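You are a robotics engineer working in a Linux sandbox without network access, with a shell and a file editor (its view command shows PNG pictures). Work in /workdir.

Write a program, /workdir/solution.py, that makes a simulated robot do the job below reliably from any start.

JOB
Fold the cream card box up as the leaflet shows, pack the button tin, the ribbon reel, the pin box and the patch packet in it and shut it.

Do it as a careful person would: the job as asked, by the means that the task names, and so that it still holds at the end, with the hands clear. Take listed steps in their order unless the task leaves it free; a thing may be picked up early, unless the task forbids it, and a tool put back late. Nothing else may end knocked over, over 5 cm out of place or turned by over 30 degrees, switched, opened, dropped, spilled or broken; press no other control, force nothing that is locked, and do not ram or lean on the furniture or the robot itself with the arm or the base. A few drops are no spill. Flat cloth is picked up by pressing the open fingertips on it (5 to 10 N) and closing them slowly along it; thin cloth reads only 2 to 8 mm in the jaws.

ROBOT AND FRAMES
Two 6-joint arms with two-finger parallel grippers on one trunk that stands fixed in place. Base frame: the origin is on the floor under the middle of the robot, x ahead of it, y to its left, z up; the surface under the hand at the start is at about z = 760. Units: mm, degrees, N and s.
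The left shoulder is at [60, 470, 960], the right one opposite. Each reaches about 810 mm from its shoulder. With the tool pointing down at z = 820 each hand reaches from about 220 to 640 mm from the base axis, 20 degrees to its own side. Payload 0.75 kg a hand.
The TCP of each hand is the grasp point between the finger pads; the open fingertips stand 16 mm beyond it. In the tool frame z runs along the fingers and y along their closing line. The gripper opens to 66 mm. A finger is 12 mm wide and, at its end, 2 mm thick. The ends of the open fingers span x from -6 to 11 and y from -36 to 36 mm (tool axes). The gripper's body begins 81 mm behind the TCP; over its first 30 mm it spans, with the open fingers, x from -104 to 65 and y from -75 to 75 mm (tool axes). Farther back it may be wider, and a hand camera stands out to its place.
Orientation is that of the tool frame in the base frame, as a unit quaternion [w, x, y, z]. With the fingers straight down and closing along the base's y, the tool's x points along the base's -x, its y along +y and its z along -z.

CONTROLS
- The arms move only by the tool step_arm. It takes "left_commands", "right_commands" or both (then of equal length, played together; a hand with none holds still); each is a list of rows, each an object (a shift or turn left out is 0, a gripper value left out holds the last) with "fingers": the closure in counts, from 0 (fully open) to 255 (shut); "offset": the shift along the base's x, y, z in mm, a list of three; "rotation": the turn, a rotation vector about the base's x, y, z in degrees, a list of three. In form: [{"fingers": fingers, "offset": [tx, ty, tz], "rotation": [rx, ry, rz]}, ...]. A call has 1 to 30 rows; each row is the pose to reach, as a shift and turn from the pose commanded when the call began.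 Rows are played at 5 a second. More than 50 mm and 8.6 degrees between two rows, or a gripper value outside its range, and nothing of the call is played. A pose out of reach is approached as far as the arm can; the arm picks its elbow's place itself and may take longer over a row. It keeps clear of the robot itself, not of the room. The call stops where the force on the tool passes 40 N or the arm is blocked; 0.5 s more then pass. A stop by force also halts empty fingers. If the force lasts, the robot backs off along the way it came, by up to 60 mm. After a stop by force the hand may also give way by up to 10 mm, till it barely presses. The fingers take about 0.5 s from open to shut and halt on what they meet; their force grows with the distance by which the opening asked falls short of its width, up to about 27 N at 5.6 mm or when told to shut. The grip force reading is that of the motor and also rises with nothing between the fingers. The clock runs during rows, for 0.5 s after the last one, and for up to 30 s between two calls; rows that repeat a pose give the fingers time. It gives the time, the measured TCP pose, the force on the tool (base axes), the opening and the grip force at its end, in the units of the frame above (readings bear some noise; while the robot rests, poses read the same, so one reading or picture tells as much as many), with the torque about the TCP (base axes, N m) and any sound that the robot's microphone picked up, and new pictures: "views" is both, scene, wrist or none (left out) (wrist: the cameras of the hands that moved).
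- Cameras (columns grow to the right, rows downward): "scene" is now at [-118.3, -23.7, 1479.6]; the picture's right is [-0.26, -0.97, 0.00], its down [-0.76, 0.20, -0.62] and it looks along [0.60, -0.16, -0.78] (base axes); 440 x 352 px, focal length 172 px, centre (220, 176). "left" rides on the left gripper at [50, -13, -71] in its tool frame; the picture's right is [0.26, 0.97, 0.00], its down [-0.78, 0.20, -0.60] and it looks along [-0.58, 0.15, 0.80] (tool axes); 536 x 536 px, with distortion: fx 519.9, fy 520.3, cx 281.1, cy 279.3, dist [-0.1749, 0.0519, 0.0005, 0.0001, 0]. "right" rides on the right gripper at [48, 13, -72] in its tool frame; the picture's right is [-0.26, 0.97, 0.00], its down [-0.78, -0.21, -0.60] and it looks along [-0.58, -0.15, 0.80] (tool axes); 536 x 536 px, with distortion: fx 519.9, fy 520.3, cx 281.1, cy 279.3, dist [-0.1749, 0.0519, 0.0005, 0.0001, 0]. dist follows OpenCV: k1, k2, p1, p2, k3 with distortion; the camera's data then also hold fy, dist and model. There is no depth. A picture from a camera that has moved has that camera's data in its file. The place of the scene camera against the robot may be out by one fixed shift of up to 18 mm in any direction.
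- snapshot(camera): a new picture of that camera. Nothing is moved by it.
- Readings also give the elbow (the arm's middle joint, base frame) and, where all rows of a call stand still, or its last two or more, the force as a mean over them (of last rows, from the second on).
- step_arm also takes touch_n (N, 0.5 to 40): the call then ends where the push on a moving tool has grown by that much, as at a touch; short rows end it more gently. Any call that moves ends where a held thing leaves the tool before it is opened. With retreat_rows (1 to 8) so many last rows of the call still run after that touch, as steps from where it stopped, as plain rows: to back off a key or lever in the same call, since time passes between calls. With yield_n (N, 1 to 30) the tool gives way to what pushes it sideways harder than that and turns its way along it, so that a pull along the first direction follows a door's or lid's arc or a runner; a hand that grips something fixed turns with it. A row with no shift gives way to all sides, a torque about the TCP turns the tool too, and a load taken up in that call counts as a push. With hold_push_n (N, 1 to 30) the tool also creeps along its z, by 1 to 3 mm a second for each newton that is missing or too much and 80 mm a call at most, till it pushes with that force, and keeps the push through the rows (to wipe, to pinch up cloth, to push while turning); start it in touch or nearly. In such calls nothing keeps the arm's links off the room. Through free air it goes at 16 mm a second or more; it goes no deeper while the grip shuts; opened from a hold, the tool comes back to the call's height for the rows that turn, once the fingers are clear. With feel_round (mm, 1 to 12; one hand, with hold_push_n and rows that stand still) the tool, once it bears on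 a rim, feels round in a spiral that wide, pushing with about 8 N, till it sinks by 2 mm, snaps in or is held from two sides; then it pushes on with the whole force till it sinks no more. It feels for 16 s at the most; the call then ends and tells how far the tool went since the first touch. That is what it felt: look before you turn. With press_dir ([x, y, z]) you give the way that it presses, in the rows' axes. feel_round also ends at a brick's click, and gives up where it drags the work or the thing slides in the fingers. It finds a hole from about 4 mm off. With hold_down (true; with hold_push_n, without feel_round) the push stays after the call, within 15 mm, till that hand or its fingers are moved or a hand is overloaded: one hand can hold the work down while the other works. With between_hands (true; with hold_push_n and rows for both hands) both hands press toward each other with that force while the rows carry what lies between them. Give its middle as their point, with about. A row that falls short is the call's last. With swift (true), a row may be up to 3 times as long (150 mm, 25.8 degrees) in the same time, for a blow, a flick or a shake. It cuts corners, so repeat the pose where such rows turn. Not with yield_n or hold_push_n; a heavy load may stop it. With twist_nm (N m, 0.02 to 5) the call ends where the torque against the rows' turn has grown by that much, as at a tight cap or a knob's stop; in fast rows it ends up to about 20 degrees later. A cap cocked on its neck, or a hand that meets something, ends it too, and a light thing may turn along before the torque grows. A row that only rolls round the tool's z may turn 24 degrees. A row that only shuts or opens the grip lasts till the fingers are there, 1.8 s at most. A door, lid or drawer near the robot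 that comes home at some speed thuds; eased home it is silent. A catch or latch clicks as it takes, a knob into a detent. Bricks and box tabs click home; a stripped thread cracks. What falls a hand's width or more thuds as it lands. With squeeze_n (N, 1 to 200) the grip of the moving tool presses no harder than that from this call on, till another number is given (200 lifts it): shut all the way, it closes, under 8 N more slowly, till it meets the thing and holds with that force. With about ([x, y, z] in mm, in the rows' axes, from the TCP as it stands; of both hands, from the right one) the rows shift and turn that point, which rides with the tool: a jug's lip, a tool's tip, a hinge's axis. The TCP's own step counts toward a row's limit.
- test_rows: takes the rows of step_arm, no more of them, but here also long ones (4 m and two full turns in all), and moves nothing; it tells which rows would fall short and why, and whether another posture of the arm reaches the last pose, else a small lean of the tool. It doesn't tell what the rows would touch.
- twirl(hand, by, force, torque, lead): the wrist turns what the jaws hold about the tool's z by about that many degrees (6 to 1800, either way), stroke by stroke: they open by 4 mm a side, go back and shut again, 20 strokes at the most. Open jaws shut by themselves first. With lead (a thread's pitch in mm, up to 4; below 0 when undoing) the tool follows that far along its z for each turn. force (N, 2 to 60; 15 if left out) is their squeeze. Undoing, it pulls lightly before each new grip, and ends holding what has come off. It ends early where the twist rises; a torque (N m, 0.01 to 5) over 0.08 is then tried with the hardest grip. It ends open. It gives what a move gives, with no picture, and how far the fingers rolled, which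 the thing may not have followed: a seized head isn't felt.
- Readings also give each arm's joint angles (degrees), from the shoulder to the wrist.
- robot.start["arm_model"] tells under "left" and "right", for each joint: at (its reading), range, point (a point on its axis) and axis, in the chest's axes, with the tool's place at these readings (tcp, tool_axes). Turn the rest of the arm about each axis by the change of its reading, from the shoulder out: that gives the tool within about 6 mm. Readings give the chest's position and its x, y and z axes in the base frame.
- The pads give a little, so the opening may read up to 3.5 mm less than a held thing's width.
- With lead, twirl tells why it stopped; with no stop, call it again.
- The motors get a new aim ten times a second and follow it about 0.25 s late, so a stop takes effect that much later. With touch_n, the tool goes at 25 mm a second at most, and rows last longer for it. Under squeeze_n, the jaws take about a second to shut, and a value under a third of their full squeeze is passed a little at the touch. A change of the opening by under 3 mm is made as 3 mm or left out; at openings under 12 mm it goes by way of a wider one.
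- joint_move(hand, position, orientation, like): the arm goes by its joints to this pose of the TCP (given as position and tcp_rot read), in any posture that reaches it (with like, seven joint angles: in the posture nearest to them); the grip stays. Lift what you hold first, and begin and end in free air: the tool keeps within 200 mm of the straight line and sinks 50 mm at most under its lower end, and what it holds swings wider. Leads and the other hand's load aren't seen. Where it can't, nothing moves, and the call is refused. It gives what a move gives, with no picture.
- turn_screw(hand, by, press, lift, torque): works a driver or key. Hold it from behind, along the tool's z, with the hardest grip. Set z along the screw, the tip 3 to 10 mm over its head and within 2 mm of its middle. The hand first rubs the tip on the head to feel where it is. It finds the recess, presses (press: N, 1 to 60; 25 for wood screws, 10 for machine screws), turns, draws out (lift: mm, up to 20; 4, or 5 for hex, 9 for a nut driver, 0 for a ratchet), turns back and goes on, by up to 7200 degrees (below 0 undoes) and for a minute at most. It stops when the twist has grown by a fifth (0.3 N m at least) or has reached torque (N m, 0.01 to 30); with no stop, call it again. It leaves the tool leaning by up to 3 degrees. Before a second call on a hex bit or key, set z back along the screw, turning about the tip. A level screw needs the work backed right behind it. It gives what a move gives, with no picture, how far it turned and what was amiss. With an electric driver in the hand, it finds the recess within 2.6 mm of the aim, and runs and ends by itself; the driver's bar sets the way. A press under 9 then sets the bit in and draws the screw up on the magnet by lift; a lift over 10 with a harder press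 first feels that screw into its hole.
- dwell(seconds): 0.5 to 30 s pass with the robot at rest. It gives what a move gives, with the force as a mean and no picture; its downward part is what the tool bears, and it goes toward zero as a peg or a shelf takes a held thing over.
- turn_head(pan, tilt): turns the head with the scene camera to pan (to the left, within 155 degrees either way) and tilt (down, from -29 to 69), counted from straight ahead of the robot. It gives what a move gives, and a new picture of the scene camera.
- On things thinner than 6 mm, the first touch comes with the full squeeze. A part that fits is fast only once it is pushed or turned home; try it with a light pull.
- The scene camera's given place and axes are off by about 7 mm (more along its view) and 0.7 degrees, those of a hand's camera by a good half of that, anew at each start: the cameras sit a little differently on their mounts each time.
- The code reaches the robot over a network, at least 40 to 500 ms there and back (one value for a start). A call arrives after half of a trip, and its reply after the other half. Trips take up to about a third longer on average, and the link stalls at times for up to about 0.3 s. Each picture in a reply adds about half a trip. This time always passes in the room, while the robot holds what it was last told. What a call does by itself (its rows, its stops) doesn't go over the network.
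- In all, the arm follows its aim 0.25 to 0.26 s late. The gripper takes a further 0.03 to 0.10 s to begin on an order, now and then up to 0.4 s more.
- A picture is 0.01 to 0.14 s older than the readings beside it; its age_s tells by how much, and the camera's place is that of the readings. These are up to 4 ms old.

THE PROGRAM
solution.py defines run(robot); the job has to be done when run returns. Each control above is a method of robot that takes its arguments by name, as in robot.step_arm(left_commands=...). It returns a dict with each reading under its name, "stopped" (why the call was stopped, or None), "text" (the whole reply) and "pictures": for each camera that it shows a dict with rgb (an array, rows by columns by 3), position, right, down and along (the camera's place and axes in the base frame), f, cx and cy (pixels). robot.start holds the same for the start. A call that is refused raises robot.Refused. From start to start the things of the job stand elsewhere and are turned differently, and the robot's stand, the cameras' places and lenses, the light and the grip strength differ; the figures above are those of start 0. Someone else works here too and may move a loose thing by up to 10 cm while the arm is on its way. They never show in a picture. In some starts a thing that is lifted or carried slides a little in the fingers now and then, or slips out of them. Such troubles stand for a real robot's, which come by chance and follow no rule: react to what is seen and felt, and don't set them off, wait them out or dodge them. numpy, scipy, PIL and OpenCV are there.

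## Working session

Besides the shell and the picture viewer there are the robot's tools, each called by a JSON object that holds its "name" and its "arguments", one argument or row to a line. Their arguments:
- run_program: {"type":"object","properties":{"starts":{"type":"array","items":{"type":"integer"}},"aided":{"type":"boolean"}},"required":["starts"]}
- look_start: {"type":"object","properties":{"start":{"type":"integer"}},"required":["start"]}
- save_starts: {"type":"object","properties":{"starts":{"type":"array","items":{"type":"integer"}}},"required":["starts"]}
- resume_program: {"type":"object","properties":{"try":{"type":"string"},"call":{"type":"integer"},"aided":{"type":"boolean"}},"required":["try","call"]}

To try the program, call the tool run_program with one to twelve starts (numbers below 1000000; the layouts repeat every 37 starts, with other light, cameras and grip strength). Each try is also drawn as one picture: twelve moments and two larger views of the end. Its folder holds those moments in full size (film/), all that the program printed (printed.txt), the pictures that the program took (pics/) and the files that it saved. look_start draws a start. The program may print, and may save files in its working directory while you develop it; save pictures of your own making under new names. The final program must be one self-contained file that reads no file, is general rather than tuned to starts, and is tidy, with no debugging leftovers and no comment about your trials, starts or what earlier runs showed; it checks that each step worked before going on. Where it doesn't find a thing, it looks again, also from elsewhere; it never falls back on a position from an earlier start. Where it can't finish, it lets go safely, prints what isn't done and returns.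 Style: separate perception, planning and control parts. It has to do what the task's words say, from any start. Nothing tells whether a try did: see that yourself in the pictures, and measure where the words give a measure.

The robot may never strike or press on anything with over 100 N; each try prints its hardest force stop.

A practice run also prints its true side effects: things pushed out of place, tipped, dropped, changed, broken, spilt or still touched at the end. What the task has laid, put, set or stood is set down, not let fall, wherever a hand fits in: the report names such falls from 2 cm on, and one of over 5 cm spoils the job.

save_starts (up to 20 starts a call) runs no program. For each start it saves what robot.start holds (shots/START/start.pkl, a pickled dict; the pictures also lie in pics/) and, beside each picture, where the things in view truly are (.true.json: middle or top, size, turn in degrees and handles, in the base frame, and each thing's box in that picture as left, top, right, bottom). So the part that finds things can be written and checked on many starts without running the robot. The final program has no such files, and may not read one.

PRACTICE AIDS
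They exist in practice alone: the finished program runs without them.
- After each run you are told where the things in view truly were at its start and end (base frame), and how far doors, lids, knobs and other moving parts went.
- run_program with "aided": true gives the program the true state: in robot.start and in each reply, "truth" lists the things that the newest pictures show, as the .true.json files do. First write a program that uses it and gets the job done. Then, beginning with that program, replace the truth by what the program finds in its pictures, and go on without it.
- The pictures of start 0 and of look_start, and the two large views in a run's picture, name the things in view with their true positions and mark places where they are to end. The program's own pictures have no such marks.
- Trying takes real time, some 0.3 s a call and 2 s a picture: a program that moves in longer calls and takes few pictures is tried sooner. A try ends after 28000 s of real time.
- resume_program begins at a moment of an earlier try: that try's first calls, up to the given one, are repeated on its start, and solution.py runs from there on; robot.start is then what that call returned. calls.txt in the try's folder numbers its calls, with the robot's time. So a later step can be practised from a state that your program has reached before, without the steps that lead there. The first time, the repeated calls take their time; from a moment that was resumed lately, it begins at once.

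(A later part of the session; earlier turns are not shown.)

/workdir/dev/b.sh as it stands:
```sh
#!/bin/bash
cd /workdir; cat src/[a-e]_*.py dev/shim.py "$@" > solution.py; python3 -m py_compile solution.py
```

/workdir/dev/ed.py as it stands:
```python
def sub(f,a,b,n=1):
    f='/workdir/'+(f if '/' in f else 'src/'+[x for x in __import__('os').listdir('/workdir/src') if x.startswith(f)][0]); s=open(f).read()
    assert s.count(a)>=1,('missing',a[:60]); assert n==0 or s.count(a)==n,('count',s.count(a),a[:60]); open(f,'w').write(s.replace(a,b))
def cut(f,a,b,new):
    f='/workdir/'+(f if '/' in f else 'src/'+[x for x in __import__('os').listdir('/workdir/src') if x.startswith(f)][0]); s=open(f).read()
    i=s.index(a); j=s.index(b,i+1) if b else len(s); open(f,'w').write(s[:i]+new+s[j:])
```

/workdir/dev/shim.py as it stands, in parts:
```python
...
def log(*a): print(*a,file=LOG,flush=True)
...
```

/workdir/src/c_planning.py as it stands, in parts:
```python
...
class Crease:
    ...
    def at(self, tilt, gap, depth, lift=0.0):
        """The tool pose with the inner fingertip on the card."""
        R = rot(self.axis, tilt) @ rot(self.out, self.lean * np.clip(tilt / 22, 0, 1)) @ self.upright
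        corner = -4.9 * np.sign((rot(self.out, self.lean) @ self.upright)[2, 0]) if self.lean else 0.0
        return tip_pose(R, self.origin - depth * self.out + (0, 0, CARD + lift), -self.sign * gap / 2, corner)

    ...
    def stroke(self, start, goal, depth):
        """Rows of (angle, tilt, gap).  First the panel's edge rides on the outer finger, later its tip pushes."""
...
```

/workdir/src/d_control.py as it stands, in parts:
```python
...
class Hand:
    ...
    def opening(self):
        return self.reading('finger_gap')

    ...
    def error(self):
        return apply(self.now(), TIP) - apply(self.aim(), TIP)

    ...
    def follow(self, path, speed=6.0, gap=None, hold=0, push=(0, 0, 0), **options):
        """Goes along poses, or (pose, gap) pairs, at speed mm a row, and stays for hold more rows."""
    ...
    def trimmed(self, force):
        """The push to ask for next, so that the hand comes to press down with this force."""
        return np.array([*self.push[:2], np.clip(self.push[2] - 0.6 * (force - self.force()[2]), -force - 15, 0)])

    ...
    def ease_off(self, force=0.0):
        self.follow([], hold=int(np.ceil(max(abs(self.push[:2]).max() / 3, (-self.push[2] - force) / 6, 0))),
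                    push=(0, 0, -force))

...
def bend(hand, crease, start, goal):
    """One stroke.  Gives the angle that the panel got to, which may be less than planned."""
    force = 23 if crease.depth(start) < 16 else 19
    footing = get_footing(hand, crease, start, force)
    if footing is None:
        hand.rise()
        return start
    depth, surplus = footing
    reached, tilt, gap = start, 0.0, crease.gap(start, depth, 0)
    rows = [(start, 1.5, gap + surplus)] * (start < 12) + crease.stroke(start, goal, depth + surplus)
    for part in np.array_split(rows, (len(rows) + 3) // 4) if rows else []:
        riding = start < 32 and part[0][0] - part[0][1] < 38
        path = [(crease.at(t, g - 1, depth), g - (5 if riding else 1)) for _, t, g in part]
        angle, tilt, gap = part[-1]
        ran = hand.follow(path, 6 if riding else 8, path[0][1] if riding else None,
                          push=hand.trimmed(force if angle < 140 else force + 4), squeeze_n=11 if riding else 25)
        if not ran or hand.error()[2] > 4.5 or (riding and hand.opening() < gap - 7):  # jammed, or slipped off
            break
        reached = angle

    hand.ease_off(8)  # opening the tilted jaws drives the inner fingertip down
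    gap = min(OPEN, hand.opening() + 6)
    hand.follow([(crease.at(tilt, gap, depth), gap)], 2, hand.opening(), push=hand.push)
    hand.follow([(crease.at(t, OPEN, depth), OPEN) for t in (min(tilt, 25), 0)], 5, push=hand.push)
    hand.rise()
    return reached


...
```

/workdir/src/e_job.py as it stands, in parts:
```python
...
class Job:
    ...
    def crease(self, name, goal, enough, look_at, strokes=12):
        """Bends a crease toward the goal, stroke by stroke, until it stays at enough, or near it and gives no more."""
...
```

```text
truly, parts that move: cream card box right side turns from 90 (shut) to 0 (open) degrees: 0 at the start, 0 to 17 on the way, 8.2 at the end; cream card box right front ear turns from 90 (shut) to 0 (open) degrees: -0 at the start, -0 to -0 on the way, -0 at the end; cream card box right back ear turns from 90 (shut) to 0 (open) degrees: 0 at the start, 0 to 0 on the way, 0 at the end; cream card box front wall turns from 90 (shut) to 0 (open) degrees: -0 at the start, -0 to -0 on the way, 0 at the end; cream card box wall top turns from 90 (shut) to 0 (open) degrees: -0 at the start, -0 to -0 on the way, 0 at the end; cream card box inner wall turns from 90 (shut) to 0 (open) degrees: -0 at the start, -0 to -0 on the way, 0 at the end; cream card box back wall turns from 90 (shut) to 0 (open) degrees: -0 at the start, -0 to -0 on the way, -0 at the end; cream card box right lid wing turns from 90 (shut) to 0 (open) degrees: 0 at the start, 0 to 0 on the way, 0 at the end
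FAIL can't multiply sequence by non-int of type 'numpy.bool'

start 35: the program ran to its end; ended at 143 s after 65 calls; force stops 0; side effects: none; picture: runs/099_start35/film.png
truly, at the start (base frame, mm): cream card box middle [399.0, -254.0, 761.0], turned -158.0 degrees; button tin middle [456.0, 133.0, 774.0], turned -101.0 degrees; cream card box inside top [400.0, -255.0, 763.0], turned -158.0 degrees; ribbon reel middle [355.0, 64.0, 774.0], turned -101.0 degrees; pin box middle [440.0, 48.0, 773.0], turned -101.0 degrees; patch packet middle [372.0, 149.0, 774.0], turned -101.0 degrees; wooden tray middle [406.0, 98.0, 766.0], turned -101.0 degrees; cream card box front wall middle [356.0, -145.0, 761.0], turned to -0.0 degrees (shut 90.0, open 0.0); cream card box wall top middle [345.0, -118.0, 761.0], turned to 0.0 degrees (shut 90.0, open 0.0); cream card box right front ear middle [242.0, -190.0, 761.0], turned to 0.0 degrees (shut 90.0, open 0.0); cream card box inner wall middle [334.0, -92.0, 761.0], turned to 0.0 degrees (shut 90.0, open 0.0); cream card box right side middle [286.0, -299.0, 761.0], turned to 0.0 degrees (shut 90.0, open 0.0); blue shorts middle [369.0, 441.0, 791.0], its own corners (two of the hem, then the upper outer ends) [[320.0, 457.0, 761.0], [362.0, 341.0, 761.0], [403.0, 390.0, 761.0], [400.0, 435.0, 761.0]], the middle of its top edge [462.0, 471.0, 765.0], 26% lying open; cream card box left front ear middle [469.0, -99.0, 761.0], turned to -0.0 degrees (shut 90.0, open 0.0); cream card box left side middle [513.0, -208.0, 761.0], turned to -0.0 degrees (shut 90.0, open 0.0); cream card box back wall middle [443.0, -363.0, 761.0], turned to -0.0 degrees (shut 90.0, open 0.0)
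truly, at the end (base frame, mm): cream card box middle [399.0, -254.0, 762.0], turned -158.0 degrees; button tin middle [456.0, 133.0, 774.0], turned -101.0 degrees; cream card box inside top [400.0, -256.0, 763.0], turned -158.0 degrees; ribbon reel middle [355.0, 64.0, 774.0], turned -101.0 degrees; pin box middle [440.0, 48.0, 773.0], turned -101.0 degrees; patch packet middle [372.0, 149.0, 774.0], turned -101.0 degrees; blue shorts middle [369.0, 441.0, 791.0], its own corners (two of the hem, then the upper outer ends) [[320.0, 457.0, 761.0], [362.0, 341.0, 761.0], [403.0, 390.0, 761.0], [400.0, 435.0, 761.0]], the middle of its top edge [462.0, 471.0, 765.0], 26% lying open; cream card box right lid wing middle [382.0, -512.0, 762.0], turned to 0.0 degrees (shut 90.0, open 0.0); cream card box right back ear middle [330.0, -408.0, 765.0], turned to 0.0 degrees (shut 90.0, open 0.0); cream card box lid middle [485.0, -467.0, 762.0], turned to -0.0 degrees (shut 90.0, open 0.0); cream card box lid flap middle [525.0, -566.0, 762.0], turned to 0.0 degrees (shut 90.0, open 0.0); cream card box back wall middle [443.0, -363.0, 762.0], turned to 0.0 degrees (shut 90.0, open 0.0); cream card box right side middle [286.0, -300.0, 765.0], turned to 8.8 degrees (shut 90.0, open 0.0); wooden tray middle [406.0, 98.0, 766.0], turned -101.0 degrees; red t-shirt middle [586.0, 450.0, 792.0], its own corners (two of the hem, then the upper outer ends) [[507.0, 446.0, 761.0], [579.0, 454.0, 761.0], [635.0, 352.0, 761.0], [531.0, 527.0, 761.0]], the middle of its top edge [670.0, 428.0, 765.0], 20% lying open; cream card box left lid wing middle [590.0, -428.0, 761.0], turned to -0.0 degrees (shut 90.0, open 0.0)
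truly, parts that move: cream card box front wall turns from 90 (shut) to 0 (open) degrees: -0 at the start, -0 to -0 on the way, 0 at the end; cream card box wall top turns from 90 (shut) to 0 (open) degrees: 0 at the start, 0 to 0 on the way, -0 at the end; cream card box right front ear turns from 90 (shut) to 0 (open) degrees: 0 at the start, 0 to 0 on the way, -0 at the end; cream card box inner wall turns from 90 (shut) to 0 (open) degrees: 0 at the start, 0 to 0 on the way, 0 at the end; cream card box right side turns from 90 (shut) to 0 (open) degrees: 0 at the start, 0 to 17.3 on the way, 8.8 at the end; cream card box left front ear turns from 90 (shut) to 0 (open) degrees: -0 at the start, -0 to -0 on the way, -0 at the end; cream card box left side turns from 90 (shut) to 0 (open) degrees: -0 at the start, -0 to -0 on the way, 0 at the end; cream card box back wall turns from 90 (shut) to 0 (open) degrees: -0 at the start, -0 to -0 on the way, 0 at the end
FAIL can't multiply sequence by non-int of type 'numpy.bool'
```

```bash
cd /workdir; grep -h "bend\|FAIL" runs/099_start*/log.txt | cut -c1-120 | grep -v FAIL; f(){ awk -v a=$2 -v b=$3 '{t=substr($2,2)+0} t>=a && t<=b' runs/$1/trace.txt | sed 's/^[0-9]* //; s/ [a-z_/]*\/\([a-z_]*\) / \1 /' | cut -c1-150 | grep -v "survey\|travel"; }; f 099_start28 95 130; echo; f 099_start27 95 130
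```

```text
  bend 0->50 d8 lean 0 [-3.1 8.4]
  bend 0->50 d8 lean -9 [-2.0 9.1]
  bend 0->50 d8 lean 0 [-2.5 7.5]
  bend 0->50 d8 lean 0 [-2.0 8.2]
  bend 0->30 d8 lean 0 [-2.5 5.9]
  bend 0->50 d8 lean 0 [-2.0 7.1]
  bend 0->50 d8 lean 0 [-2.5 7.4]
  bend 0->50 d8 lean 0 [-2.0 7.0]
  bend 0->50 d8 lean 0 [-2.0 7.2]
  bend 0->50 d8 lean 0 [-2.0 7.2]
  bend 0->50 d8 lean 0 [-2.0 7.2]
  bend 0->50 d8 lean 0 [-2.5 7.1]
t95 ease_off r[-90 -1 3][-126 -0 39] e[-1 -0 -1] F[-1 -2 13] g51/0 B[-3 0 0] 
t97 bend r[-91 -0 3][-129 0 42] e[-1 -0 -1] F[2 1 13] g54/0 B[-3 0 0] 
t101 bend r[-90 -0 2][-156 0 2] e[-2 0 -1] F[-1 0 11] g66/0 B[-3 0 0] 
t102 rise r[-90 1 9][-156 0 9] e[-1 1 -1] F[0 0 -2] g66/0 B[-3 0 0] 
t104 rise r[-89 1 88][-155 0 88] e[-1 0 0] F[0 0 -2] g66/0 B[-3 0 0] 
t112 servo r[-89 -0 10][-154 0 7] e[-1 -0 -0] F[0 0 0] g66/0 B[-3 1 -0] 
t114 stand r[-89 0 3][-155 0 -0] e[-1 0 -0] F[1 0 1] g66/0 B[-3 1 -0] 
t116 press r[-89 -0 3][-155 0 -1] e[-1 -0 -0] F[-0 -1 24] g66/0 B[-3 1 -0] 
t117 level r[-89 -0 2][-154 0 -1] e[-1 -0 -1] F[0 1 17] g65/0 B[-3 1 -0] 
t119 catch_edge r[-90 -0 2][-149 -0 -1] e[-1 -0 -1] F[-1 -1 17] g59/0 B[-3 1 -0] 
t121 catch_edge r[-90 -0 2][-147 -1 -1] e[-2 -1 -1] F[0 2 15] g57/7 B[-3 1 -0] 
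t122 catch_edge r[-90 -0 2][-147 -1 0] e[-2 -1 -1] F[0 2 15] g57/7 B[-3 1 -0] 
t124 catch_edge r[-90 -0 2][-147 -1 1] e[-2 -1 -1] F[-0 1 16] g57/7 B[-3 1 -0] s-=9
t125 ease_off r[-90 -0 2][-147 -1 1] e[-2 -0 -1] F[-2 -0 8] g57/8 B[-3 1 -0] 
t127 release r[-86 -0 2][-152 -1 1] e[-2 -0 -1] F[-1 -0 6] g66/0 B[-1 -0 -0] 
t128 rise r[-86 -1 10][-152 -1 9] e[-2 -1 -0] F[0 1 -2] g66/0 B[-1 -0 -0] 
t130 rise r[-85 -1 88][-151 -1 87] e[-1 -1 -0] F[1 1 -2] g66/0 B[-1 -0 -0] 

t95 bend r[-91 -1 3][-128 -1 35] e[-1 -1 -2] F[-2 -3 23] g48/0 B[-1 -7 -1] 
t97 ease_off r[-91 -1 3][-128 -0 35] e[-1 -1 -2] F[0 1 15] g49/0 B[-1 -7 -1] 
t98 bend r[-91 -1 3][-130 -0 38] e[-2 -0 -0] F[0 2 16] g52/0 B[-1 -7 -1] 
t102 bend r[-91 -1 2][-156 -1 2] e[-2 -1 -1] F[-3 1 12] g65/0 B[-1 -7 -1] 
t103 rise r[-89 -1 8][-155 -1 9] e[-1 -1 -1] F[1 1 -2] g66/0 B[-1 -7 -1] 
t105 rise r[-89 -2 87][-155 -2 87] e[-1 -2 -1] F[-0 -1 -2] g66/0 B[-1 -7 -1] 
t112 servo r[-87 -1 10][-153 -1 7] e[1 -1 0] F[1 0 1] g66/0 B[-2 -6 -1] 
t112 servo r[-89 1 10][-155 1 6] e[-1 1 -0] F[0 1 1] g66/0 B[-2 -6 -1] 
t114 stand r[-90 1 3][-155 1 -1] e[-1 1 -0] F[-0 1 1] g66/0 B[-2 -6 -1] 
t116 press r[-90 1 2][-155 1 -1] e[-1 1 -1] F[0 1 23] g66/0 B[-2 -6 -1] 
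t117 level r[-90 1 2][-155 1 -1] e[-1 1 -1] F[1 2 15] g65/0 B[-2 -6 -1] 
t118 level r[-90 1 1][-156 -0 -1] e[-2 0 -2] F[-0 1 14] g66/0 B[-2 -6 -1] 
t120 catch_edge r[-91 1 2][-153 -0 -1] e[-3 0 -2] F[-0 1 14] g62/1 B[-3 -6 -1] 
t121 catch_edge r[-92 0 2][-148 -1 -1] e[-2 -0 -1] F[0 1 17] g57/8 B[-4 -6 -1] 
t123 catch_edge r[-92 0 2][-149 -1 0] e[-3 -0 -1] F[-0 2 16] g57/8 B[-4 -6 -1] 
t125 ease_off r[-96 -1 2][-148 -1 1] e[-4 -1 -1] F[-3 -1 8] g51/9 B[-3 -7 -1] s-=1
t126 relax r[-97 -1 2][-145 -1 1] e[-3 -1 -1] F[-1 1 3] g48/1 B[1 -7 -1] 
t127 rise r[-96 -3 8][-143 -3 8] e[-2 -3 -1] F[-0 -0 -3] g48/0 B[1 -8 -1] 
t128 rise r[-93 0 88][-141 0 87] e[1 0 -0] F[-0 -0 -2] g48/0 B[1 -8 -1] 
t130 rise l[-95 499 273][-63 557 273] e[0 2 3] F[-1 0 -2] g66/0 B[1 -8 -1] 
```

```bash
cd /workdir; f(){ awk -v a=$2 -v b=$3 '{t=substr($2,2)+0} t>=a && t<=b' runs/$1/trace.txt | sed 's/^[0-9]* //; s/ [a-z_/]*\/\([a-z_]*\) / \1 /' | cut -c1-150 | grep -v "survey\|travel"; }; f 099_start28 70 96; echo; f 099_start27 70 96; echo;  f 099_start23 70 96; echo; echo OLD;  f 097_start4 70 100;  diff <(sed -n '/^def catch_edge/,/^def sweep_ear/p' runs/097_start4/solution.py) /dev/null | cut -c3- | head -70
```

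```text
t76 servo r[-89 -0 10][-155 -0 6] e[-1 -0 -0] F[1 1 1] g66/0 B[-2 0 0] 
t78 stand r[-89 0 2][-155 -0 -1] e[-1 -0 -1] F[1 -1 4] g66/0 B[-2 0 0] 
t80 press r[-89 -0 3][-155 -0 -1] e[-1 -0 -0] F[0 -0 25] g66/0 B[-2 0 0] 
t81 level r[-90 -0 2][-155 -0 -1] e[-1 -0 -1] F[2 1 16] g65/0 B[-2 0 0] 
t82 level r[-90 -0 2][-156 -0 -0] e[-1 -0 -1] F[-0 -1 16] g66/0 B[-2 0 0] 
t84 catch_edge r[-90 -0 2][-153 -0 -0] e[-3 -0 -1] F[-2 -1 16] g63/1 B[-2 0 0] 
t86 catch_edge r[-90 -0 2][-147 -1 0] e[-1 -1 -1] F[2 2 16] g57/7 B[-3 0 0] 
t87 catch_edge r[-90 -0 2][-147 -1 1] e[-1 -1 -1] F[2 2 16] g57/7 B[-3 0 0] 
t89 bend r[-91 -0 2][-145 -1 15] e[-2 -1 -1] F[-3 -3 21] g56/5 B[-3 0 0] s-=17
t92 bend r[-91 -1 3][-134 -0 29] e[-0 -0 -1] F[-2 -1 20] g50/0 B[-3 0 0] s-=7
t94 bend r[-91 -1 3][-126 -1 38] e[-0 -1 -1] F[-2 -2 24] g50/0 B[-3 0 0] 
t95 ease_off r[-90 -1 3][-126 -0 39] e[-1 -0 -1] F[-1 -2 13] g51/0 B[-3 0 0] 

t77 servo r[-88 1 11][-154 1 7] e[1 1 1] F[0 -0 2] g66/0 B[-0 -7 -1] 
t78 servo r[-89 -0 10][-155 0 6] e[-1 0 -0] F[1 1 2] g66/0 B[-0 -7 -1] 
t79 stand r[-89 0 3][-155 0 -1] e[-0 0 -1] F[-1 -0 4] g66/0 B[-0 -7 -1] 
t81 press r[-89 -0 2][-154 -0 -1] e[-0 -0 -1] F[-0 -1 27] g66/0 B[-0 -7 -1] 
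t82 press r[-89 -0 2][-154 -0 -1] e[-0 -0 -1] F[1 2 21] g66/0 B[-0 -7 -1] 
t83 level r[-89 -0 2][-155 -0 -1] e[-1 -0 -1] F[0 0 14] g66/0 B[-0 -7 -1] 
t85 catch_edge r[-90 -0 2][-152 -1 -1] e[-2 -0 -1] F[-2 -1 16] g62/0 B[-0 -7 -1] 
t87 catch_edge r[-90 -1 2][-146 -1 -1] e[-0 -1 -1] F[1 3 14] g56/8 B[-1 -7 -1] 
t88 catch_edge r[-90 -1 2][-146 -1 -0] e[-1 -1 -1] F[2 3 14] g56/8 B[-1 -7 -1] 
t89 catch_edge r[-90 -0 2][-146 -1 1] e[-0 -1 -1] F[0 2 14] g56/8 B[-1 -7 -1] s-=2
t91 bend r[-91 -1 2][-141 -1 13] e[-1 -1 -2] F[-0 0 19] g51/0 B[-1 -7 -1] s-=0
t93 bend r[-91 -1 2][-135 -1 25] e[-0 -1 -2] F[-1 -0 20] g50/0 B[-1 -7 -1] 
t95 bend r[-91 -1 3][-128 -1 35] e[-1 -1 -2] F[-2 -3 23] g48/0 B[-1 -7 -1] 

t84 servo r[-88 0 10][-154 0 7] e[-0 0 0] F[-0 0 1] g66/0 B[-14 7 1] 
t85 stand r[-89 0 3][-155 -0 -0] e[-0 0 0] F[-0 -1 9] g66/0 B[-14 7 1] 
t87 press r[-89 0 3][-154 -0 -0] e[-0 -0 0] F[1 -2 25] g66/0 B[-14 7 1] 
t88 level r[-89 0 3][-154 -0 -0] e[-1 -0 -0] F[-0 -0 18] g65/0 B[-14 7 1] 
t90 catch_edge r[-89 0 3][-151 -0 -0] e[-2 -0 -0] F[-4 -2 22] g62/0 B[-14 7 1] 
t92 catch_edge r[-90 0 3][-147 -0 0] e[-1 0 -0] F[-1 0 20] g57/9 B[-15 7 1] 
t93 catch_edge r[-90 0 3][-147 -0 1] e[-1 0 -0] F[-1 1 20] g57/9 B[-15 7 1] s-=1
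t94 catch_edge r[-90 0 3][-147 -0 2] e[-1 -0 -0] F[-1 1 18] g57/9 B[-15 7 1] 
t96 bend r[-90 0 3][-145 0 16] e[-2 0 -0] F[-5 -0 22] g57/8 B[-15 7 1] s-=18

OLD
t71 press r[-89 -0 2][-155 -0 -1] e[-1 -0 -1] F[1 -1 24] g66/0 B[-4 0 -0] 
t72 catch_edge r[-92 0 2][-154 -0 -1] e[-4 -0 -1] F[-6 -2 24] g62/5 B[-5 0 -0] 
t74 catch_edge r[-92 0 2][-148 -0 -1] e[-2 -0 -1] F[-1 -1 17] g55/10 B[-5 0 -0] 
t75 bend r[-92 0 2][-147 -0 7] e[-4 -0 -1] F[-6 -2 23] g55/9 B[-5 0 -0] s-=8
t77 bend r[-93 -0 3][-143 -0 23] e[-4 -0 -1] F[-5 -2 22] g54/8 B[-5 0 -0] s-=28
t80 bend r[-93 0 3][-132 -0 38] e[-4 0 -0] F[-7 -3 25] g52/6 B[-5 0 -0] s-=48
t81 ease_off r[-94 0 4][-132 -0 38] e[-4 0 -0] F[-7 -3 13] g51/4 B[-5 0 -0] 
t82 bend r[-93 0 3][-134 0 40] e[-4 0 0] F[-3 -1 13] g55/0 B[-5 0 -0] s-=22
t85 bend r[-92 0 2][-157 1 3] e[-4 0 -1] F[-2 -1 11] g65/0 B[-4 0 -0] 
t86 rise r[-91 0 9][-157 -0 9] e[-3 0 -1] F[0 1 -2] g66/0 B[-2 1 -0] 
t88 rise r[-88 1 88][-154 1 88] e[1 1 0] F[-1 0 -2] g66/0 B[-2 1 -0] 
t95 servo r[-83 1 10][-149 0 10] e[0 0 -0] F[0 -0 2] g66/0 B[-4 2 -0] 
t96 stand r[-83 0 3][-149 0 3] e[0 0 -0] F[1 0 2] g66/0 B[-4 2 -0] 
t98 press r[-84 -0 2][-150 -0 2] e[-0 -0 -1] F[0 -1 16] g66/0 B[-4 2 -0] 
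t99 press r[-84 -0 2][-150 -1 2] e[-0 -0 -1] F[0 -0 17] g66/0 B[-4 2 -0] 
t100 press r[-84 -0 2][-150 -1 2] e[-0 -0 -1] F[1 -0 20] g66/0 B[-4 2 -0] 
133d0
def catch_edge(hand, crease, start, depth, tilt):
    """Closes the outer finger on the panel's edge.  Gives how much farther in than planned the inner one stands."""
    gap = crease.gap(start, depth, tilt)
    hand.follow([(crease.at(tilt, gap + 2, depth), gap + 2)], 1.5, push=hand.push)
    hand.follow([crease.at(tilt, gap, depth)], 5, gap=0, hold=4, push=hand.push, squeeze_n=9)
    return hand.opening() - gap + 1


def bend(hand, crease, start, goal, trim):
    """One stroke.  Gives the angle that the panel got to; less than planned where it slipped off the finger.

    At a flat panel the outer fingertip begins on the table; trim tilts the hand so that it begins a little higher.
    """
    depth = crease.depth(start)
    tilt, force = trim - 2.8 if start < 12 else 0.0, 23 if depth < 16 else 19
    hand.travel(hand.over(crease.at(0, OPEN, depth - crease.detour)), OPEN)
    if crease.detour:
        hand.follow([crease.at(tilt, OPEN, depth - crease.detour, 8)], 10)
    for tries_left in (2, 1, 0):
        hand.stand(crease.at(tilt, OPEN, depth), force)
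        surplus = catch_edge(hand, crease, start, depth, tilt) if start < 32 else 0.0
        nearest, farthest = crease.footing if start < 8 else (-np.inf, np.inf)
        stuck = start < 12 and surplus > 3.2 and tilt < -1
        if (nearest < depth + surplus < farthest and not stuck) or not tries_left:
            break
        hand.ease_off()
        hand.follow([], gap=OPEN, hold=2)
        if surplus < -10:  # the outer fingertip has slid over the edge
            depth, tilt = depth - 2, tilt - 1.2
        elif stuck:  # it bears on the table so hard that it does not get to the edge
            tilt += 1.1
        else:
            depth += np.clip(np.clip(depth + surplus, nearest + 2, farthest - 2) - depth - surplus, -4, 4)

    surplus = float(np.clip(surplus, -6, 4))
    gap = crease.gap(start, depth, tilt)
    rows = crease.stroke(start, goal, depth + surplus)
    if start < 12:
        rows = [(start, t, gap + surplus) for t in tilt + (1.5 - tilt) * np.array((0.2, 0.55, 1))] + rows

    reached = start
    for part in np.array_split(rows, (len(rows) + 3) // 4) if rows else []:
        riding = start < 32 and part[0][0] - part[0][1] < 38
        path = [(crease.at(t, g - 1, depth), g - (5 if riding else 1)) for _, t, g in part]
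        angle, tilt, gap = part[-1]
        ran = hand.follow(path, 6 if riding else 8, path[0][1] if riding else None,
                          push=hand.trimmed(force if angle < 140 else force + 4), squeeze_n=9 if riding else 25)
        if not ran or (riding and hand.opening() < gap - 7):
            break
        reached = angle

    hand.ease_off(8)  # opening the tilted jaws drives the inner fingertip down
    gap = min(OPEN, hand.opening() + 6)
    hand.follow([(crease.at(tilt, gap, depth), gap)], 2, hand.opening(), push=hand.push)
    hand.follow([(crease.at(t, OPEN, depth), OPEN) for t in (min(tilt, 25), 0)], 5, push=hand.push)
    hand.rise()
    return reached


def sweep_ear(hand, rows):
def catch_edge(hand,c,start,depth,tilt):
    r=_catch(hand,c,start,depth,tilt); CATCH.append(depth+r); return r
def bend(hand,c,start,goal,*a):
    del CATCH[:]; r=_bend(hand,c,start,goal,*a); log('  bend %.0f->%.0f d%.0f lean %d'%(start,r,c.depth(start),c.lean),vec(CATCH) if CATCH else ''); return r
_lower=lower
def lower(hand,T):
    r=_lower(hand,T)
    if not r: log('  lower blocked at',vec(hand.now()[:3,3]-T[:3,3]),'F',vec(hand.force()))
    return r
```

```bash
cd /workdir/dev; cat > p1.py <<'E'
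from ed import *
cut('d','''    rows = [(start, 1.5, gap + surplus)] * (start < 12)''','''    hand.ease_off(8)  # opening''','''    rows = ([(start, 1.5, gap + surplus)] if start < 12 else []) + crease.stroke(start, goal, depth + surplus)
    for part in np.array_split(rows, (len(rows) + 3) // 4) if rows else []:
        riding = start < 32 and part[0][0] - part[0][1] < 38
        path = [(crease.at(t, g - 1, depth), g - (np.interp(a - t, (14, 26), (11, 5)) if riding else 1)) for a, t, g in part]
        angle, tilt, gap = part[-1]
        ran = hand.follow(path, 6 if riding else 8, path[0][1] if riding else None,
                          push=hand.trimmed(force if angle < 140 else force + 4), squeeze_n=11 if riding else 25)
        if not ran or hand.error()[2] > 4.5 or (riding and hand.opening() < gap - 9):  # jammed, or slipped off
            break
        reached = angle

''')
E
python3 p1.py; cat > x1.py <<'E'
def setup(job): OPT['before']='fold_ears'
def extra(job):
    for name,look,goal in (('inner',(0,110),165),('flap',(0,-270),104),('wing+',(40,-230),176),('wing-',(-40,-230),176)):
        log('==',name)
        try: job.crease(name,goal,15,look,strokes=5)
        except Unfinished as e: log('  GAVE UP',e)
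E
cd ..; dev/b.sh dev/x1.py
```

```text
(no output)
```

{"name": "run_program", "arguments": {
  "starts": [27,28,10,14],
  "aided": true
}}

```text
start 27: the program ran to its end; ended at 989 s after 554 calls; force stops 0; side effects: none; picture: runs/100_start27/film.png
truly, at the start (base frame, mm): cream card box middle [405.0, -202.0, 761.0], turned 178.0 degrees; button tin middle [392.0, 184.0, 774.0], turned -83.0 degrees; cream card box inside top [405.0, -204.0, 763.0], turned 178.0 degrees; ribbon reel middle [317.0, 88.0, 774.0], turned -83.0 degrees; pin box middle [402.0, 98.0, 773.0], turned -83.0 degrees; patch packet middle [306.0, 173.0, 774.0], turned -83.0 degrees; wooden tray middle [354.0, 136.0, 766.0], turned -83.0 degrees; cream card box right front ear middle [288.0, -80.0, 761.0], turned to -0.0 degrees (shut 90.0, open 0.0); cream card box right side middle [283.0, -197.0, 761.0], turned to 0.0 degrees (shut 90.0, open 0.0); cream card box inner wall middle [412.0, -27.0, 761.0], turned to 0.0 degrees (shut 90.0, open 0.0); cream card box front wall middle [410.0, -85.0, 761.0], turned to -0.0 degrees (shut 90.0, open 0.0); cream card box wall top middle [411.0, -56.0, 761.0], turned to 0.0 degrees (shut 90.0, open 0.0); cream card box right back ear middle [279.0, -314.0, 761.0], turned to 0.0 degrees (shut 90.0, open 0.0); cream card box left front ear middle [531.0, -89.0, 761.0], turned to -0.0 degrees (shut 90.0, open 0.0); cream card box back wall middle [401.0, -319.0, 761.0], turned to -0.0 degrees (shut 90.0, open 0.0); cream card box left side middle [527.0, -207.0, 761.0], turned to -0.0 degrees (shut 90.0, open 0.0)
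truly, at the end (base frame, mm): cream card box middle [397.0, -248.0, 762.0], turned -178.0 degrees; button tin middle [392.0, 184.0, 774.0], turned -83.0 degrees; cream card box inside top [397.0, -249.0, 763.0], turned -178.0 degrees; ribbon reel middle [317.0, 88.0, 774.0], turned -83.0 degrees; pin box middle [402.0, 98.0, 773.0], turned -83.0 degrees; patch packet middle [306.0, 173.0, 774.0], turned -83.0 degrees; cream card box right back ear middle [291.0, -365.0, 786.0], turned to -24.8 degrees (shut 90.0, open 0.0); cream card box right side middle [299.0, -251.0, 787.0], turned to 86.4 degrees (shut 90.0, open 0.0); cream card box back wall middle [401.0, -365.0, 762.0], turned to -0.0 degrees (shut 90.0, open 0.0); cream card box right lid wing middle [296.0, -484.0, 773.0], turned to 33.8 degrees (shut 90.0, open 0.0); cream card box lid middle [404.0, -477.0, 761.0], turned to 0.0 degrees (shut 90.0, open 0.0); cream card box left back ear middle [503.0, -361.0, 786.0], turned to -0.6 degrees (shut 90.0, open 0.0); cream card box right front ear middle [283.0, -137.0, 786.0], turned to -24.8 degrees (shut 90.0, open 0.0); cream card box left side middle [499.0, -244.0, 787.0], turned to 77.9 degrees (shut 90.0, open 0.0); cream card box left lid wing middle [513.0, -477.0, 772.0], turned to 32.5 degrees (shut 90.0, open 0.0); cream card box front wall middle [393.0, -131.0, 762.0], turned to 0.0 degrees (shut 90.0, open 0.0)
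truly, parts that move: cream card box right front ear turns from 90 (shut) to 0 (open) degrees: -0 at the start, -54.7 to -0 on the way, -24.8 at the end; cream card box right side turns from 90 (shut) to 0 (open) degrees: 0 at the start, 0 to 153.8 on the way, 86.4 at the end; cream card box inner wall turns from 90 (shut) to 0 (open) degrees: 0 at the start, 0 to 47.1 on the way, 20.8 at the end; cream card box front wall turns from 90 (shut) to 0 (open) degrees: -0 at the start, -0.1 to 0.2 on the way, 0 at the end; cream card box wall top turns from 90 (shut) to 0 (open) degrees: 0 at the start, -0.4 to 5.2 on the way, -0.2 at the end; cream card box right back ear turns from 90 (shut) to 0 (open) degrees: 0 at the start, -54.7 to 0.1 on the way, -24.8 at the end; cream card box left front ear turns from 90 (shut) to 0 (open) degrees: -0 at the start, -15.8 to 0.2 on the way, -0.5 at the end; cream card box back wall turns from 90 (shut) to 0 (open) degrees: -0 at the start, -0.4 to -0 on the way, -0 at the end

start 28: the program ran to its end; ended at 909 s after 466 calls; force stops 1, the hardest at 40 N; side effects: none; picture: runs/100_start28/film.png
truly, at the start (base frame, mm): cream card box middle [445.0, -250.0, 761.0], turned 180.0 degrees; button tin middle [422.0, 187.0, 774.0], turned -65.0 degrees; cream card box inside top [445.0, -252.0, 763.0], turned 180.0 degrees; ribbon reel middle [381.0, 73.0, 774.0], turned -65.0 degrees; pin box middle [459.0, 109.0, 773.0], turned -65.0 degrees; patch packet middle [344.0, 151.0, 774.0], turned -65.0 degrees; wooden tray middle [401.0, 130.0, 766.0], turned -65.0 degrees; cream card box right front ear middle [323.0, -133.0, 761.0], turned to -0.0 degrees (shut 90.0, open 0.0); cream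 card box right side middle [323.0, -250.0, 761.0], turned to 0.0 degrees (shut 90.0, open 0.0); cream card box inner wall middle [445.0, -76.0, 761.0], turned to 0.0 degrees (shut 90.0, open 0.0); cream card box front wall middle [445.0, -133.0, 761.0], turned to -0.0 degrees (shut 90.0, open 0.0); cream card box wall top middle [445.0, -104.0, 761.0], turned to 0.0 degrees (shut 90.0, open 0.0); cream card box right back ear middle [323.0, -367.0, 761.0], turned to 0.0 degrees (shut 90.0, open 0.0); cream card box back wall middle [445.0, -368.0, 761.0], turned to -0.0 degrees (shut 90.0, open 0.0); blue shorts middle [369.0, 441.0, 791.0], its own corners (two of the hem, then the upper outer ends) [[320.0, 457.0, 761.0], [362.0, 341.0, 761.0], [403.0, 390.0, 761.0], [400.0, 435.0, 761.0]], the middle of its top edge [462.0, 471.0, 765.0], 26% lying open; cream card box left front ear middle [567.0, -133.0, 761.0], turned to -0.0 degrees (shut 90.0, open 0.0)
truly, at the end (base frame, mm): cream card box middle [391.0, -240.0, 762.0], turned -179.0 degrees; button tin middle [422.0, 187.0, 774.0], turned -65.0 degrees; cream card box inside top [391.0, -242.0, 763.0], turned -179.0 degrees; ribbon reel middle [381.0, 73.0, 774.0], turned -65.0 degrees; pin box middle [459.0, 109.0, 773.0], turned -65.0 degrees; patch packet middle [344.0, 151.0, 774.0], turned -65.0 degrees; cream card box right back ear middle [286.0, -358.0, 787.0], turned to -21.5 degrees (shut 90.0, open 0.0); cream card box right lid wing middle [287.0, -476.0, 771.0], turned to 27.7 degrees (shut 90.0, open 0.0); cream card box right side middle [294.0, -243.0, 787.0], turned to 88.4 degrees (shut 90.0, open 0.0); cream card box back wall middle [394.0, -358.0, 762.0], turned to -0.0 degrees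 (shut 90.0, open 0.0); cream card box lid middle [396.0, -470.0, 761.0], turned to 0.0 degrees (shut 90.0, open 0.0); blue shorts middle [369.0, 441.0, 791.0], its own corners (two of the hem, then the upper outer ends) [[320.0, 457.0, 761.0], [362.0, 341.0, 761.0], [403.0, 390.0, 761.0], [400.0, 435.0, 761.0]], the middle of its top edge [462.0, 471.0, 765.0], 26% lying open; cream card box right front ear middle [280.0, -128.0, 787.0], turned to -21.2 degrees (shut 90.0, open 0.0); cream card box lid flap middle [399.0, -574.0, 772.0], turned to 28.7 degrees (shut 90.0, open 0.0); cream card box left back ear middle [504.0, -351.0, 787.0], turned to -28.6 degrees (shut 90.0, open 0.0); cream card box left side middle [488.0, -238.0, 787.0], turned to 89.3 degrees (shut 90.0, open 0.0)
truly, parts that move: cream card box right front ear turns from 90 (shut) to 0 (open) degrees: -0 at the start, -45.1 to -0 on the way, -21.2 at the end; cream card box right side turns from 90 (shut) to 0 (open) degrees: 0 at the start, 0 to 152.3 on the way, 88.4 at the end; cream card box inner wall turns from 90 (shut) to 0 (open) degrees: 0 at the start, 0 to 44.6 on the way, 19.9 at the end; cream card box front wall turns from 90 (shut) to 0 (open) degrees: -0 at the start, -0.1 to 1 on the way, 0 at the end; cream card box wall top turns from 90 (shut) to 0 (open) degrees: 0 at the start, -0.4 to 9.9 on the way, -0.1 at the end; cream card box right back ear turns from 90 (shut) to 0 (open) degrees: 0 at the start, -45.5 to 0 on the way, -21.5 at the end; cream card box back wall turns from 90 (shut) to 0 (open) degrees: -0 at the start, -0.2 to -0 on the way, -0 at the end; cream card box left front ear turns from 90 (shut) to 0 (open) degrees: -0 at the start, -60.2 to 0.2 on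 the way, -28.7 at the end

start 10: the program ran to its end; ended at 1021 s after 487 calls; force stops 1, the hardest at 40 N; side effects: none; picture: runs/100_start10/film.png
truly, at the start (base frame, mm): cream card box middle [394.0, -154.0, 761.0], turned 169.0 degrees; button tin middle [445.0, 169.0, 774.0], turned -175.0 degrees; cream card box inside top [394.0, -155.0, 763.0], turned 169.0 degrees; ribbon reel middle [353.0, 248.0, 774.0], turned -175.0 degrees; pin box middle [359.0, 163.0, 773.0], turned -175.0 degrees; patch packet middle [438.0, 255.0, 774.0], turned -175.0 degrees; wooden tray middle [399.0, 209.0, 766.0], turned -175.0 degrees; cream card box right front ear middle [297.0, -15.0, 761.0], turned to -0.0 degrees (shut 90.0, open 0.0); cream card box front wall middle [416.0, -38.0, 761.0], turned to -0.0 degrees (shut 90.0, open 0.0); cream card box right side middle [274.0, -131.0, 761.0], turned to 0.0 degrees (shut 90.0, open 0.0); cream card box wall top middle [422.0, -10.0, 761.0], turned to -0.0 degrees (shut 90.0, open 0.0); cream card box inner wall middle [427.0, 18.0, 761.0], turned to -0.0 degrees (shut 90.0, open 0.0); cream card box left front ear middle [536.0, -61.0, 761.0], turned to -0.0 degrees (shut 90.0, open 0.0); cream card box right back ear middle [253.0, -245.0, 761.0], turned to 0.0 degrees (shut 90.0, open 0.0); cream card box back wall middle [372.0, -269.0, 761.0], turned to -0.0 degrees (shut 90.0, open 0.0); cream card box left side middle [514.0, -177.0, 761.0], turned to 0.0 degrees (shut 90.0, open 0.0)
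truly, at the end (base frame, mm): cream card box middle [391.0, -237.0, 762.0], turned -178.0 degrees; button tin middle [445.0, 169.0, 774.0], turned -175.0 degrees; cream card box inside top [391.0, -238.0, 763.0], turned -178.0 degrees; ribbon reel middle [353.0, 248.0, 774.0], turned -175.0 degrees; pin box middle [359.0, 163.0, 773.0], turned -175.0 degrees; patch packet middle [438.0, 255.0, 774.0], turned -175.0 degrees; cream card box right side middle [292.0, -240.0, 787.0], turned to 84.4 degrees (shut 90.0, open 0.0); cream card box right back ear middle [292.0, -356.0, 786.0], turned to -8.6 degrees (shut 90.0, open 0.0); cream card box back wall middle [395.0, -354.0, 762.0], turned to -0.0 degrees (shut 90.0, open 0.0); cream card box right front ear middle [285.0, -123.0, 786.0], turned to -8.4 degrees (shut 90.0, open 0.0); cream card box left side middle [493.0, -234.0, 787.0], turned to 78.6 degrees (shut 90.0, open 0.0); cream card box left back ear middle [496.0, -350.0, 787.0], turned to 0.0 degrees (shut 90.0, open 0.0); cream card box right lid wing middle [288.0, -472.0, 770.0], turned to 24.9 degrees (shut 90.0, open 0.0); cream card box lid middle [398.0, -466.0, 761.0], turned to 0.0 degrees (shut 90.0, open 0.0); cream card box front wall middle [388.0, -119.0, 762.0], turned to 0.0 degrees (shut 90.0, open 0.0); wooden tray middle [399.0, 209.0, 766.0], turned -175.0 degrees
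truly, parts that move: cream card box right front ear turns from 90 (shut) to 0 (open) degrees: -0 at the start, -24.7 to -0 on the way, -8.4 at the end; cream card box front wall turns from 90 (shut) to 0 (open) degrees: -0 at the start, -0.1 to 0.1 on the way, 0 at the end; cream card box right side turns from 90 (shut) to 0 (open) degrees: 0 at the start, 0 to 147.2 on the way, 84.4 at the end; cream card box wall top turns from 90 (shut) to 0 (open) degrees: -0 at the start, -0.3 to 8.9 on the way, -0.1 at the end; cream card box inner wall turns from 90 (shut) to 0 (open) degrees: -0 at the start, -0 to 46 on the way, 21.5 at the end; cream card box left front ear turns from 90 (shut) to 0 (open) degrees: -0 at the start, -15.1 to 0.1 on the way, -0 at the end; cream card box right back ear turns from 90 (shut) to 0 (open) degrees: 0 at the start, -24.9 to 0.1 on the way, -8.6 at the end; cream card box back wall turns from 90 (shut) to 0 (open) degrees: -0 at the start, -0.1 to 0.1 on the way, -0 at the end

start 14: the program ran to its end; ended at 1063 s after 535 calls; force stops 1, the hardest at 40 N; side effects: none; picture: runs/100_start14/film.png
truly, at the start (base frame, mm): cream card box middle [347.0, -204.0, 761.0], turned -175.0 degrees; button tin middle [426.0, 180.0, 774.0], turned -87.0 degrees; cream card box inside top [347.0, -206.0, 763.0], turned -175.0 degrees; ribbon reel middle [344.0, 89.0, 774.0], turned -87.0 degrees; pin box middle [430.0, 94.0, 773.0], turned -87.0 degrees; patch packet middle [340.0, 175.0, 774.0], turned -87.0 degrees; wooden tray middle [385.0, 135.0, 766.0], turned -87.0 degrees; cream card box inner wall middle [333.0, -30.0, 761.0], turned to 0.0 degrees (shut 90.0, open 0.0); cream card box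 wall top middle [335.0, -58.0, 761.0], turned to -0.0 degrees (shut 90.0, open 0.0); cream card box front wall middle [337.0, -87.0, 761.0], turned to -0.0 degrees (shut 90.0, open 0.0); cream card box left front ear middle [459.0, -77.0, 761.0], turned to -0.0 degrees (shut 90.0, open 0.0); cream card box right front ear middle [215.0, -97.0, 761.0], turned to 0.0 degrees (shut 90.0, open 0.0); cream card box right side middle [225.0, -214.0, 761.0], turned to 0.0 degrees (shut 90.0, open 0.0); cream card box left side middle [468.0, -194.0, 761.0], turned to 0.0 degrees (shut 90.0, open 0.0); cream card box back wall middle [356.0, -321.0, 761.0], turned to -0.0 degrees (shut 90.0, open 0.0); cream card box right back ear middle [234.0, -330.0, 761.0], turned to 0.0 degrees (shut 90.0, open 0.0)
truly, at the end (base frame, mm): cream card box middle [398.0, -244.0, 762.0], turned 179.0 degrees; button tin middle [426.0, 180.0, 774.0], turned -87.0 degrees; cream card box inside top [398.0, -246.0, 763.0], turned 179.0 degrees; ribbon reel middle [344.0, 89.0, 774.0], turned -87.0 degrees; pin box middle [430.0, 94.0, 773.0], turned -87.0 degrees; patch packet middle [340.0, 175.0, 774.0], turned -87.0 degrees; cream card box right back ear middle [291.0, -359.0, 786.0], turned to -6.8 degrees (shut 90.0, open 0.0); cream card box right lid wing middle [281.0, -475.0, 762.0], turned to 0.1 degrees (shut 90.0, open 0.0); cream card box right side middle [297.0, -242.0, 787.0], turned to 81.0 degrees (shut 90.0, open 0.0); cream card box back wall middle [395.0, -362.0, 762.0], turned to -0.0 degrees (shut 90.0, open 0.0); cream card box lid middle [393.0, -474.0, 761.0], turned to 0.0 degrees (shut 90.0, open 0.0); cream card box left back ear middle [500.0, -363.0,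 786.0], turned to -10.0 degrees (shut 90.0, open 0.0); blue shorts middle [319.0, 491.0, 791.0], its own corners (two of the hem, then the upper outer ends) [[270.0, 507.0, 761.0], [312.0, 391.0, 761.0], [353.0, 440.0, 761.0], [350.0, 485.0, 761.0]], the middle of its top edge [412.0, 521.0, 765.0], 26% lying open; cream card box lid flap middle [391.0, -579.0, 770.0], turned to 23.4 degrees (shut 90.0, open 0.0); cream card box right front ear middle [296.0, -125.0, 786.0], turned to -7.1 degrees (shut 90.0, open 0.0); cream card box left side middle [498.0, -246.0, 787.0], turned to 82.2 degrees (shut 90.0, open 0.0)
truly, parts that move: cream card box inner wall turns from 90 (shut) to 0 (open) degrees: 0 at the start, 0 to 45.6 on the way, 20.2 at the end; cream card box wall top turns from 90 (shut) to 0 (open) degrees: -0 at the start, -0.2 to 6.3 on the way, -0.1 at the end; cream card box front wall turns from 90 (shut) to 0 (open) degrees: -0 at the start, -0.1 to 0.2 on the way, 0.1 at the end; cream card box left front ear turns from 90 (shut) to 0 (open) degrees: -0 at the start, -31.1 to -0 on the way, -9.9 at the end; cream card box right front ear turns from 90 (shut) to 0 (open) degrees: 0 at the start, -25.6 to 0.3 on the way, -7.1 at the end; cream card box right side turns from 90 (shut) to 0 (open) degrees: 0 at the start, 0 to 145.5 on the way, 81 at the end; cream card box left side turns from 90 (shut) to 0 (open) degrees: 0 at the start, 0 to 147.8 on the way, 82.2 at the end; cream card box back wall turns from 90 (shut) to 0 (open) degrees: -0 at the start, -0.6 to 0.2 on the way, -0 at the end
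```

```bash
cd /workdir; for d in runs/100_*; do echo $d; grep -A1 "bend [0-9]->\|==\|GAVE\|FAIL" $d/log.txt | grep -v "^--" | sed 's/^ t\([0-9]*\) .*[0-9]\/[0-9]* /    t\1 /' | tr '\n' ' ' | sed 's/  bend/\n  bend/g; s/ lean [-0-9]*//g; s/  */ /g'; echo; done
```

```text
runs/100_start10

 bend 0->15 d8 [-3.1 8.6] t171 s-=0(+0 1.0) 
 bend 0->15 d8 [-3.1 7.6] t204 s-=8(+0 1.0) 
 bend 8->58 d8 [-3.1 9.2] t241 s-=26(-1 1.0) 
 bend 0->15 d8 [-2.5 9.1] t472 s+=5(-0 1.0) 
 bend 5->50 d8 [-2.0 6.3] t512 s+=22(-1 1.0) == inner t615 
 bend 0->50 d4 [-2.5 1.0 -2.5 0.9 -2.5 3.0] t696 inner=22(-1 1.0) == flap t700 
 bend 0->35 d16 [-2.5 14.9] t741 flap=10(+1 1.0) == wing+ t783 
 bend 0->0 d15 [-2.0 16.4] t816 w+=0(+1 1.0) 
 bend 1->16 d15 [-2.5 12.1] t854 w+=2(+1 1.0) 
 bend 3->18 d15 [-2.0 13.9] t893 w+=15(-0 0.8) == wing- t946 
 bend 0->55 d15 [-3.1 15.1] t1020 w-=25(+1 0.9) 
runs/100_start14

 bend 0->0 d8 [-2.0 8.8] t101 s+=0(+0 1.0) 
 bend 0->35 d8 [-2.5 8.0] t143 s+=11(-1 1.0) 
 bend 0->15 d8 [-2.5 6.3] t378 s-=8(+1 1.0) 
 bend 8->58 d8 [-2.0 7.4] t419 s-=26(-0 1.0) == inner t535 
 bend 0->50 d4 [-2.5 3.0] t596 inner=20(-1 1.0) == flap t600 
 bend 0->15 d16 [-2.0 15.1] t640 flap=2(+2 1.0) 
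 bend 5->50 d16 [-2.0 16.3] t685 flap=24(+1 0.8) == wing+ t688 
 bend 0->0 d15 [-2.5 13.2] t723 w+=0(+0 1.0) 
 bend 0->0 d15 [-2.5 14.2] t757 w+=0(+0 1.0) 
 bend 1->16 d15 [-2.0 14.4] t794 w+=2(-0 1.0) 
 bend 2->37 d15 [-2.0 15.0] t836 w+=22(+1 0.9) == wing- t840 
 bend 0->0 d15 [-2.0 12.3] t901 w-=0(+0 1.0) 
 bend 0->0 d15 [-2.0 15.1] t939 w-=0(-0 1.0) 
 bend 0->15 d15 [-2.0 14.8] t984 w-=0(+0 1.0) 
 bend 0->0 d15 [-2.0 14.4] t1025 w-=0(+0 1.0) 
 bend 0->0 d15 [-2.0 15.1] t1063 w-=0(+0 1.0) GAVE UP the wing springs back END 1062.9 inner=20 fe+=-10 fe-=-7 s-=81 s+=82 be-=-7 be+=-10 w+=22 flap=23 
runs/100_start27

 bend 0->0 d8 [-2.0 7.1] t100 s-=0(+1 1.0) 
 bend 1->16 d8 [-2.0 8.6] t130 s-=4(+0 1.0) 
 bend 5->55 d8 [-2.0 6.5] t165 s-=24(-1 0.9) 
 bend 0->15 d8 [-2.0 8.5] t382 s+=8(-0 1.0) 
 bend 8->58 d8 [-2.0 7.7] t425 s+=27(-1 1.0) == inner t494 
 bend 0->0 d4 [-2.5 0.9 -3.1 -1.2 -2.5 0.1] t562 inner=1(-0 1.0) 
 bend 1->51 d4 [-2.5 1.7] t601 inner=21(-0 0.9) == flap t606 
 bend 0->15 d16 [-2.0 18.2] t669 flap=1(+2 1.0) 
 bend 3->18 d16 [-2.0 16.1] t705 flap=9(+2 1.0) == wing+ t748 
 bend 0->15 d15 [-2.0 16.4] t784 w+=7(+2 1.0) 
 bend 9->64 d16 [-2.0 14.2] t825 w+=32(-1 0.9) == wing- t827 
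 bend 0->0 d15 [-2.5 13.8] t878 w-=0(+0 1.0) 
 bend 1->1 d15 [-2.0 14.3] t909 w-=0(+1 1.0) 
 bend 1->16 d15 [-2.5 14.5] t945 w-=12(-0 1.0) 
runs/100_start28

 bend 0->15 d8 [-2.0 6.8] t108 s-=8(+0 1.0) 
 bend 8->58 d8 [-2.5 8.3] t147 s-=27(-1 0.9) 
 bend 0->50 d8 [-2.0 10.3] t397 s+=20(+0 0.9) == inner t571 
 bend 0->0 d4 [-2.5 -1.3 -2.5 1.0 -2.5 0.7] t647 inner=1(-2 1.0) 
 bend 0->50 d4 [-2.0 4.1] t689 inner=20(+1 0.7) == flap t696 
 bend 0->15 d16 [-2.0 15.0] t739 flap=8(+1 1.0) == wing+ t791 
 bend 0->35 d15 [-2.0 15.5] t834 w+=20(-0 1.0) == wing- t840 
 bend 0->55 d15 [-3.1 15.2] t909 w-=28(-0 1.0) 
```

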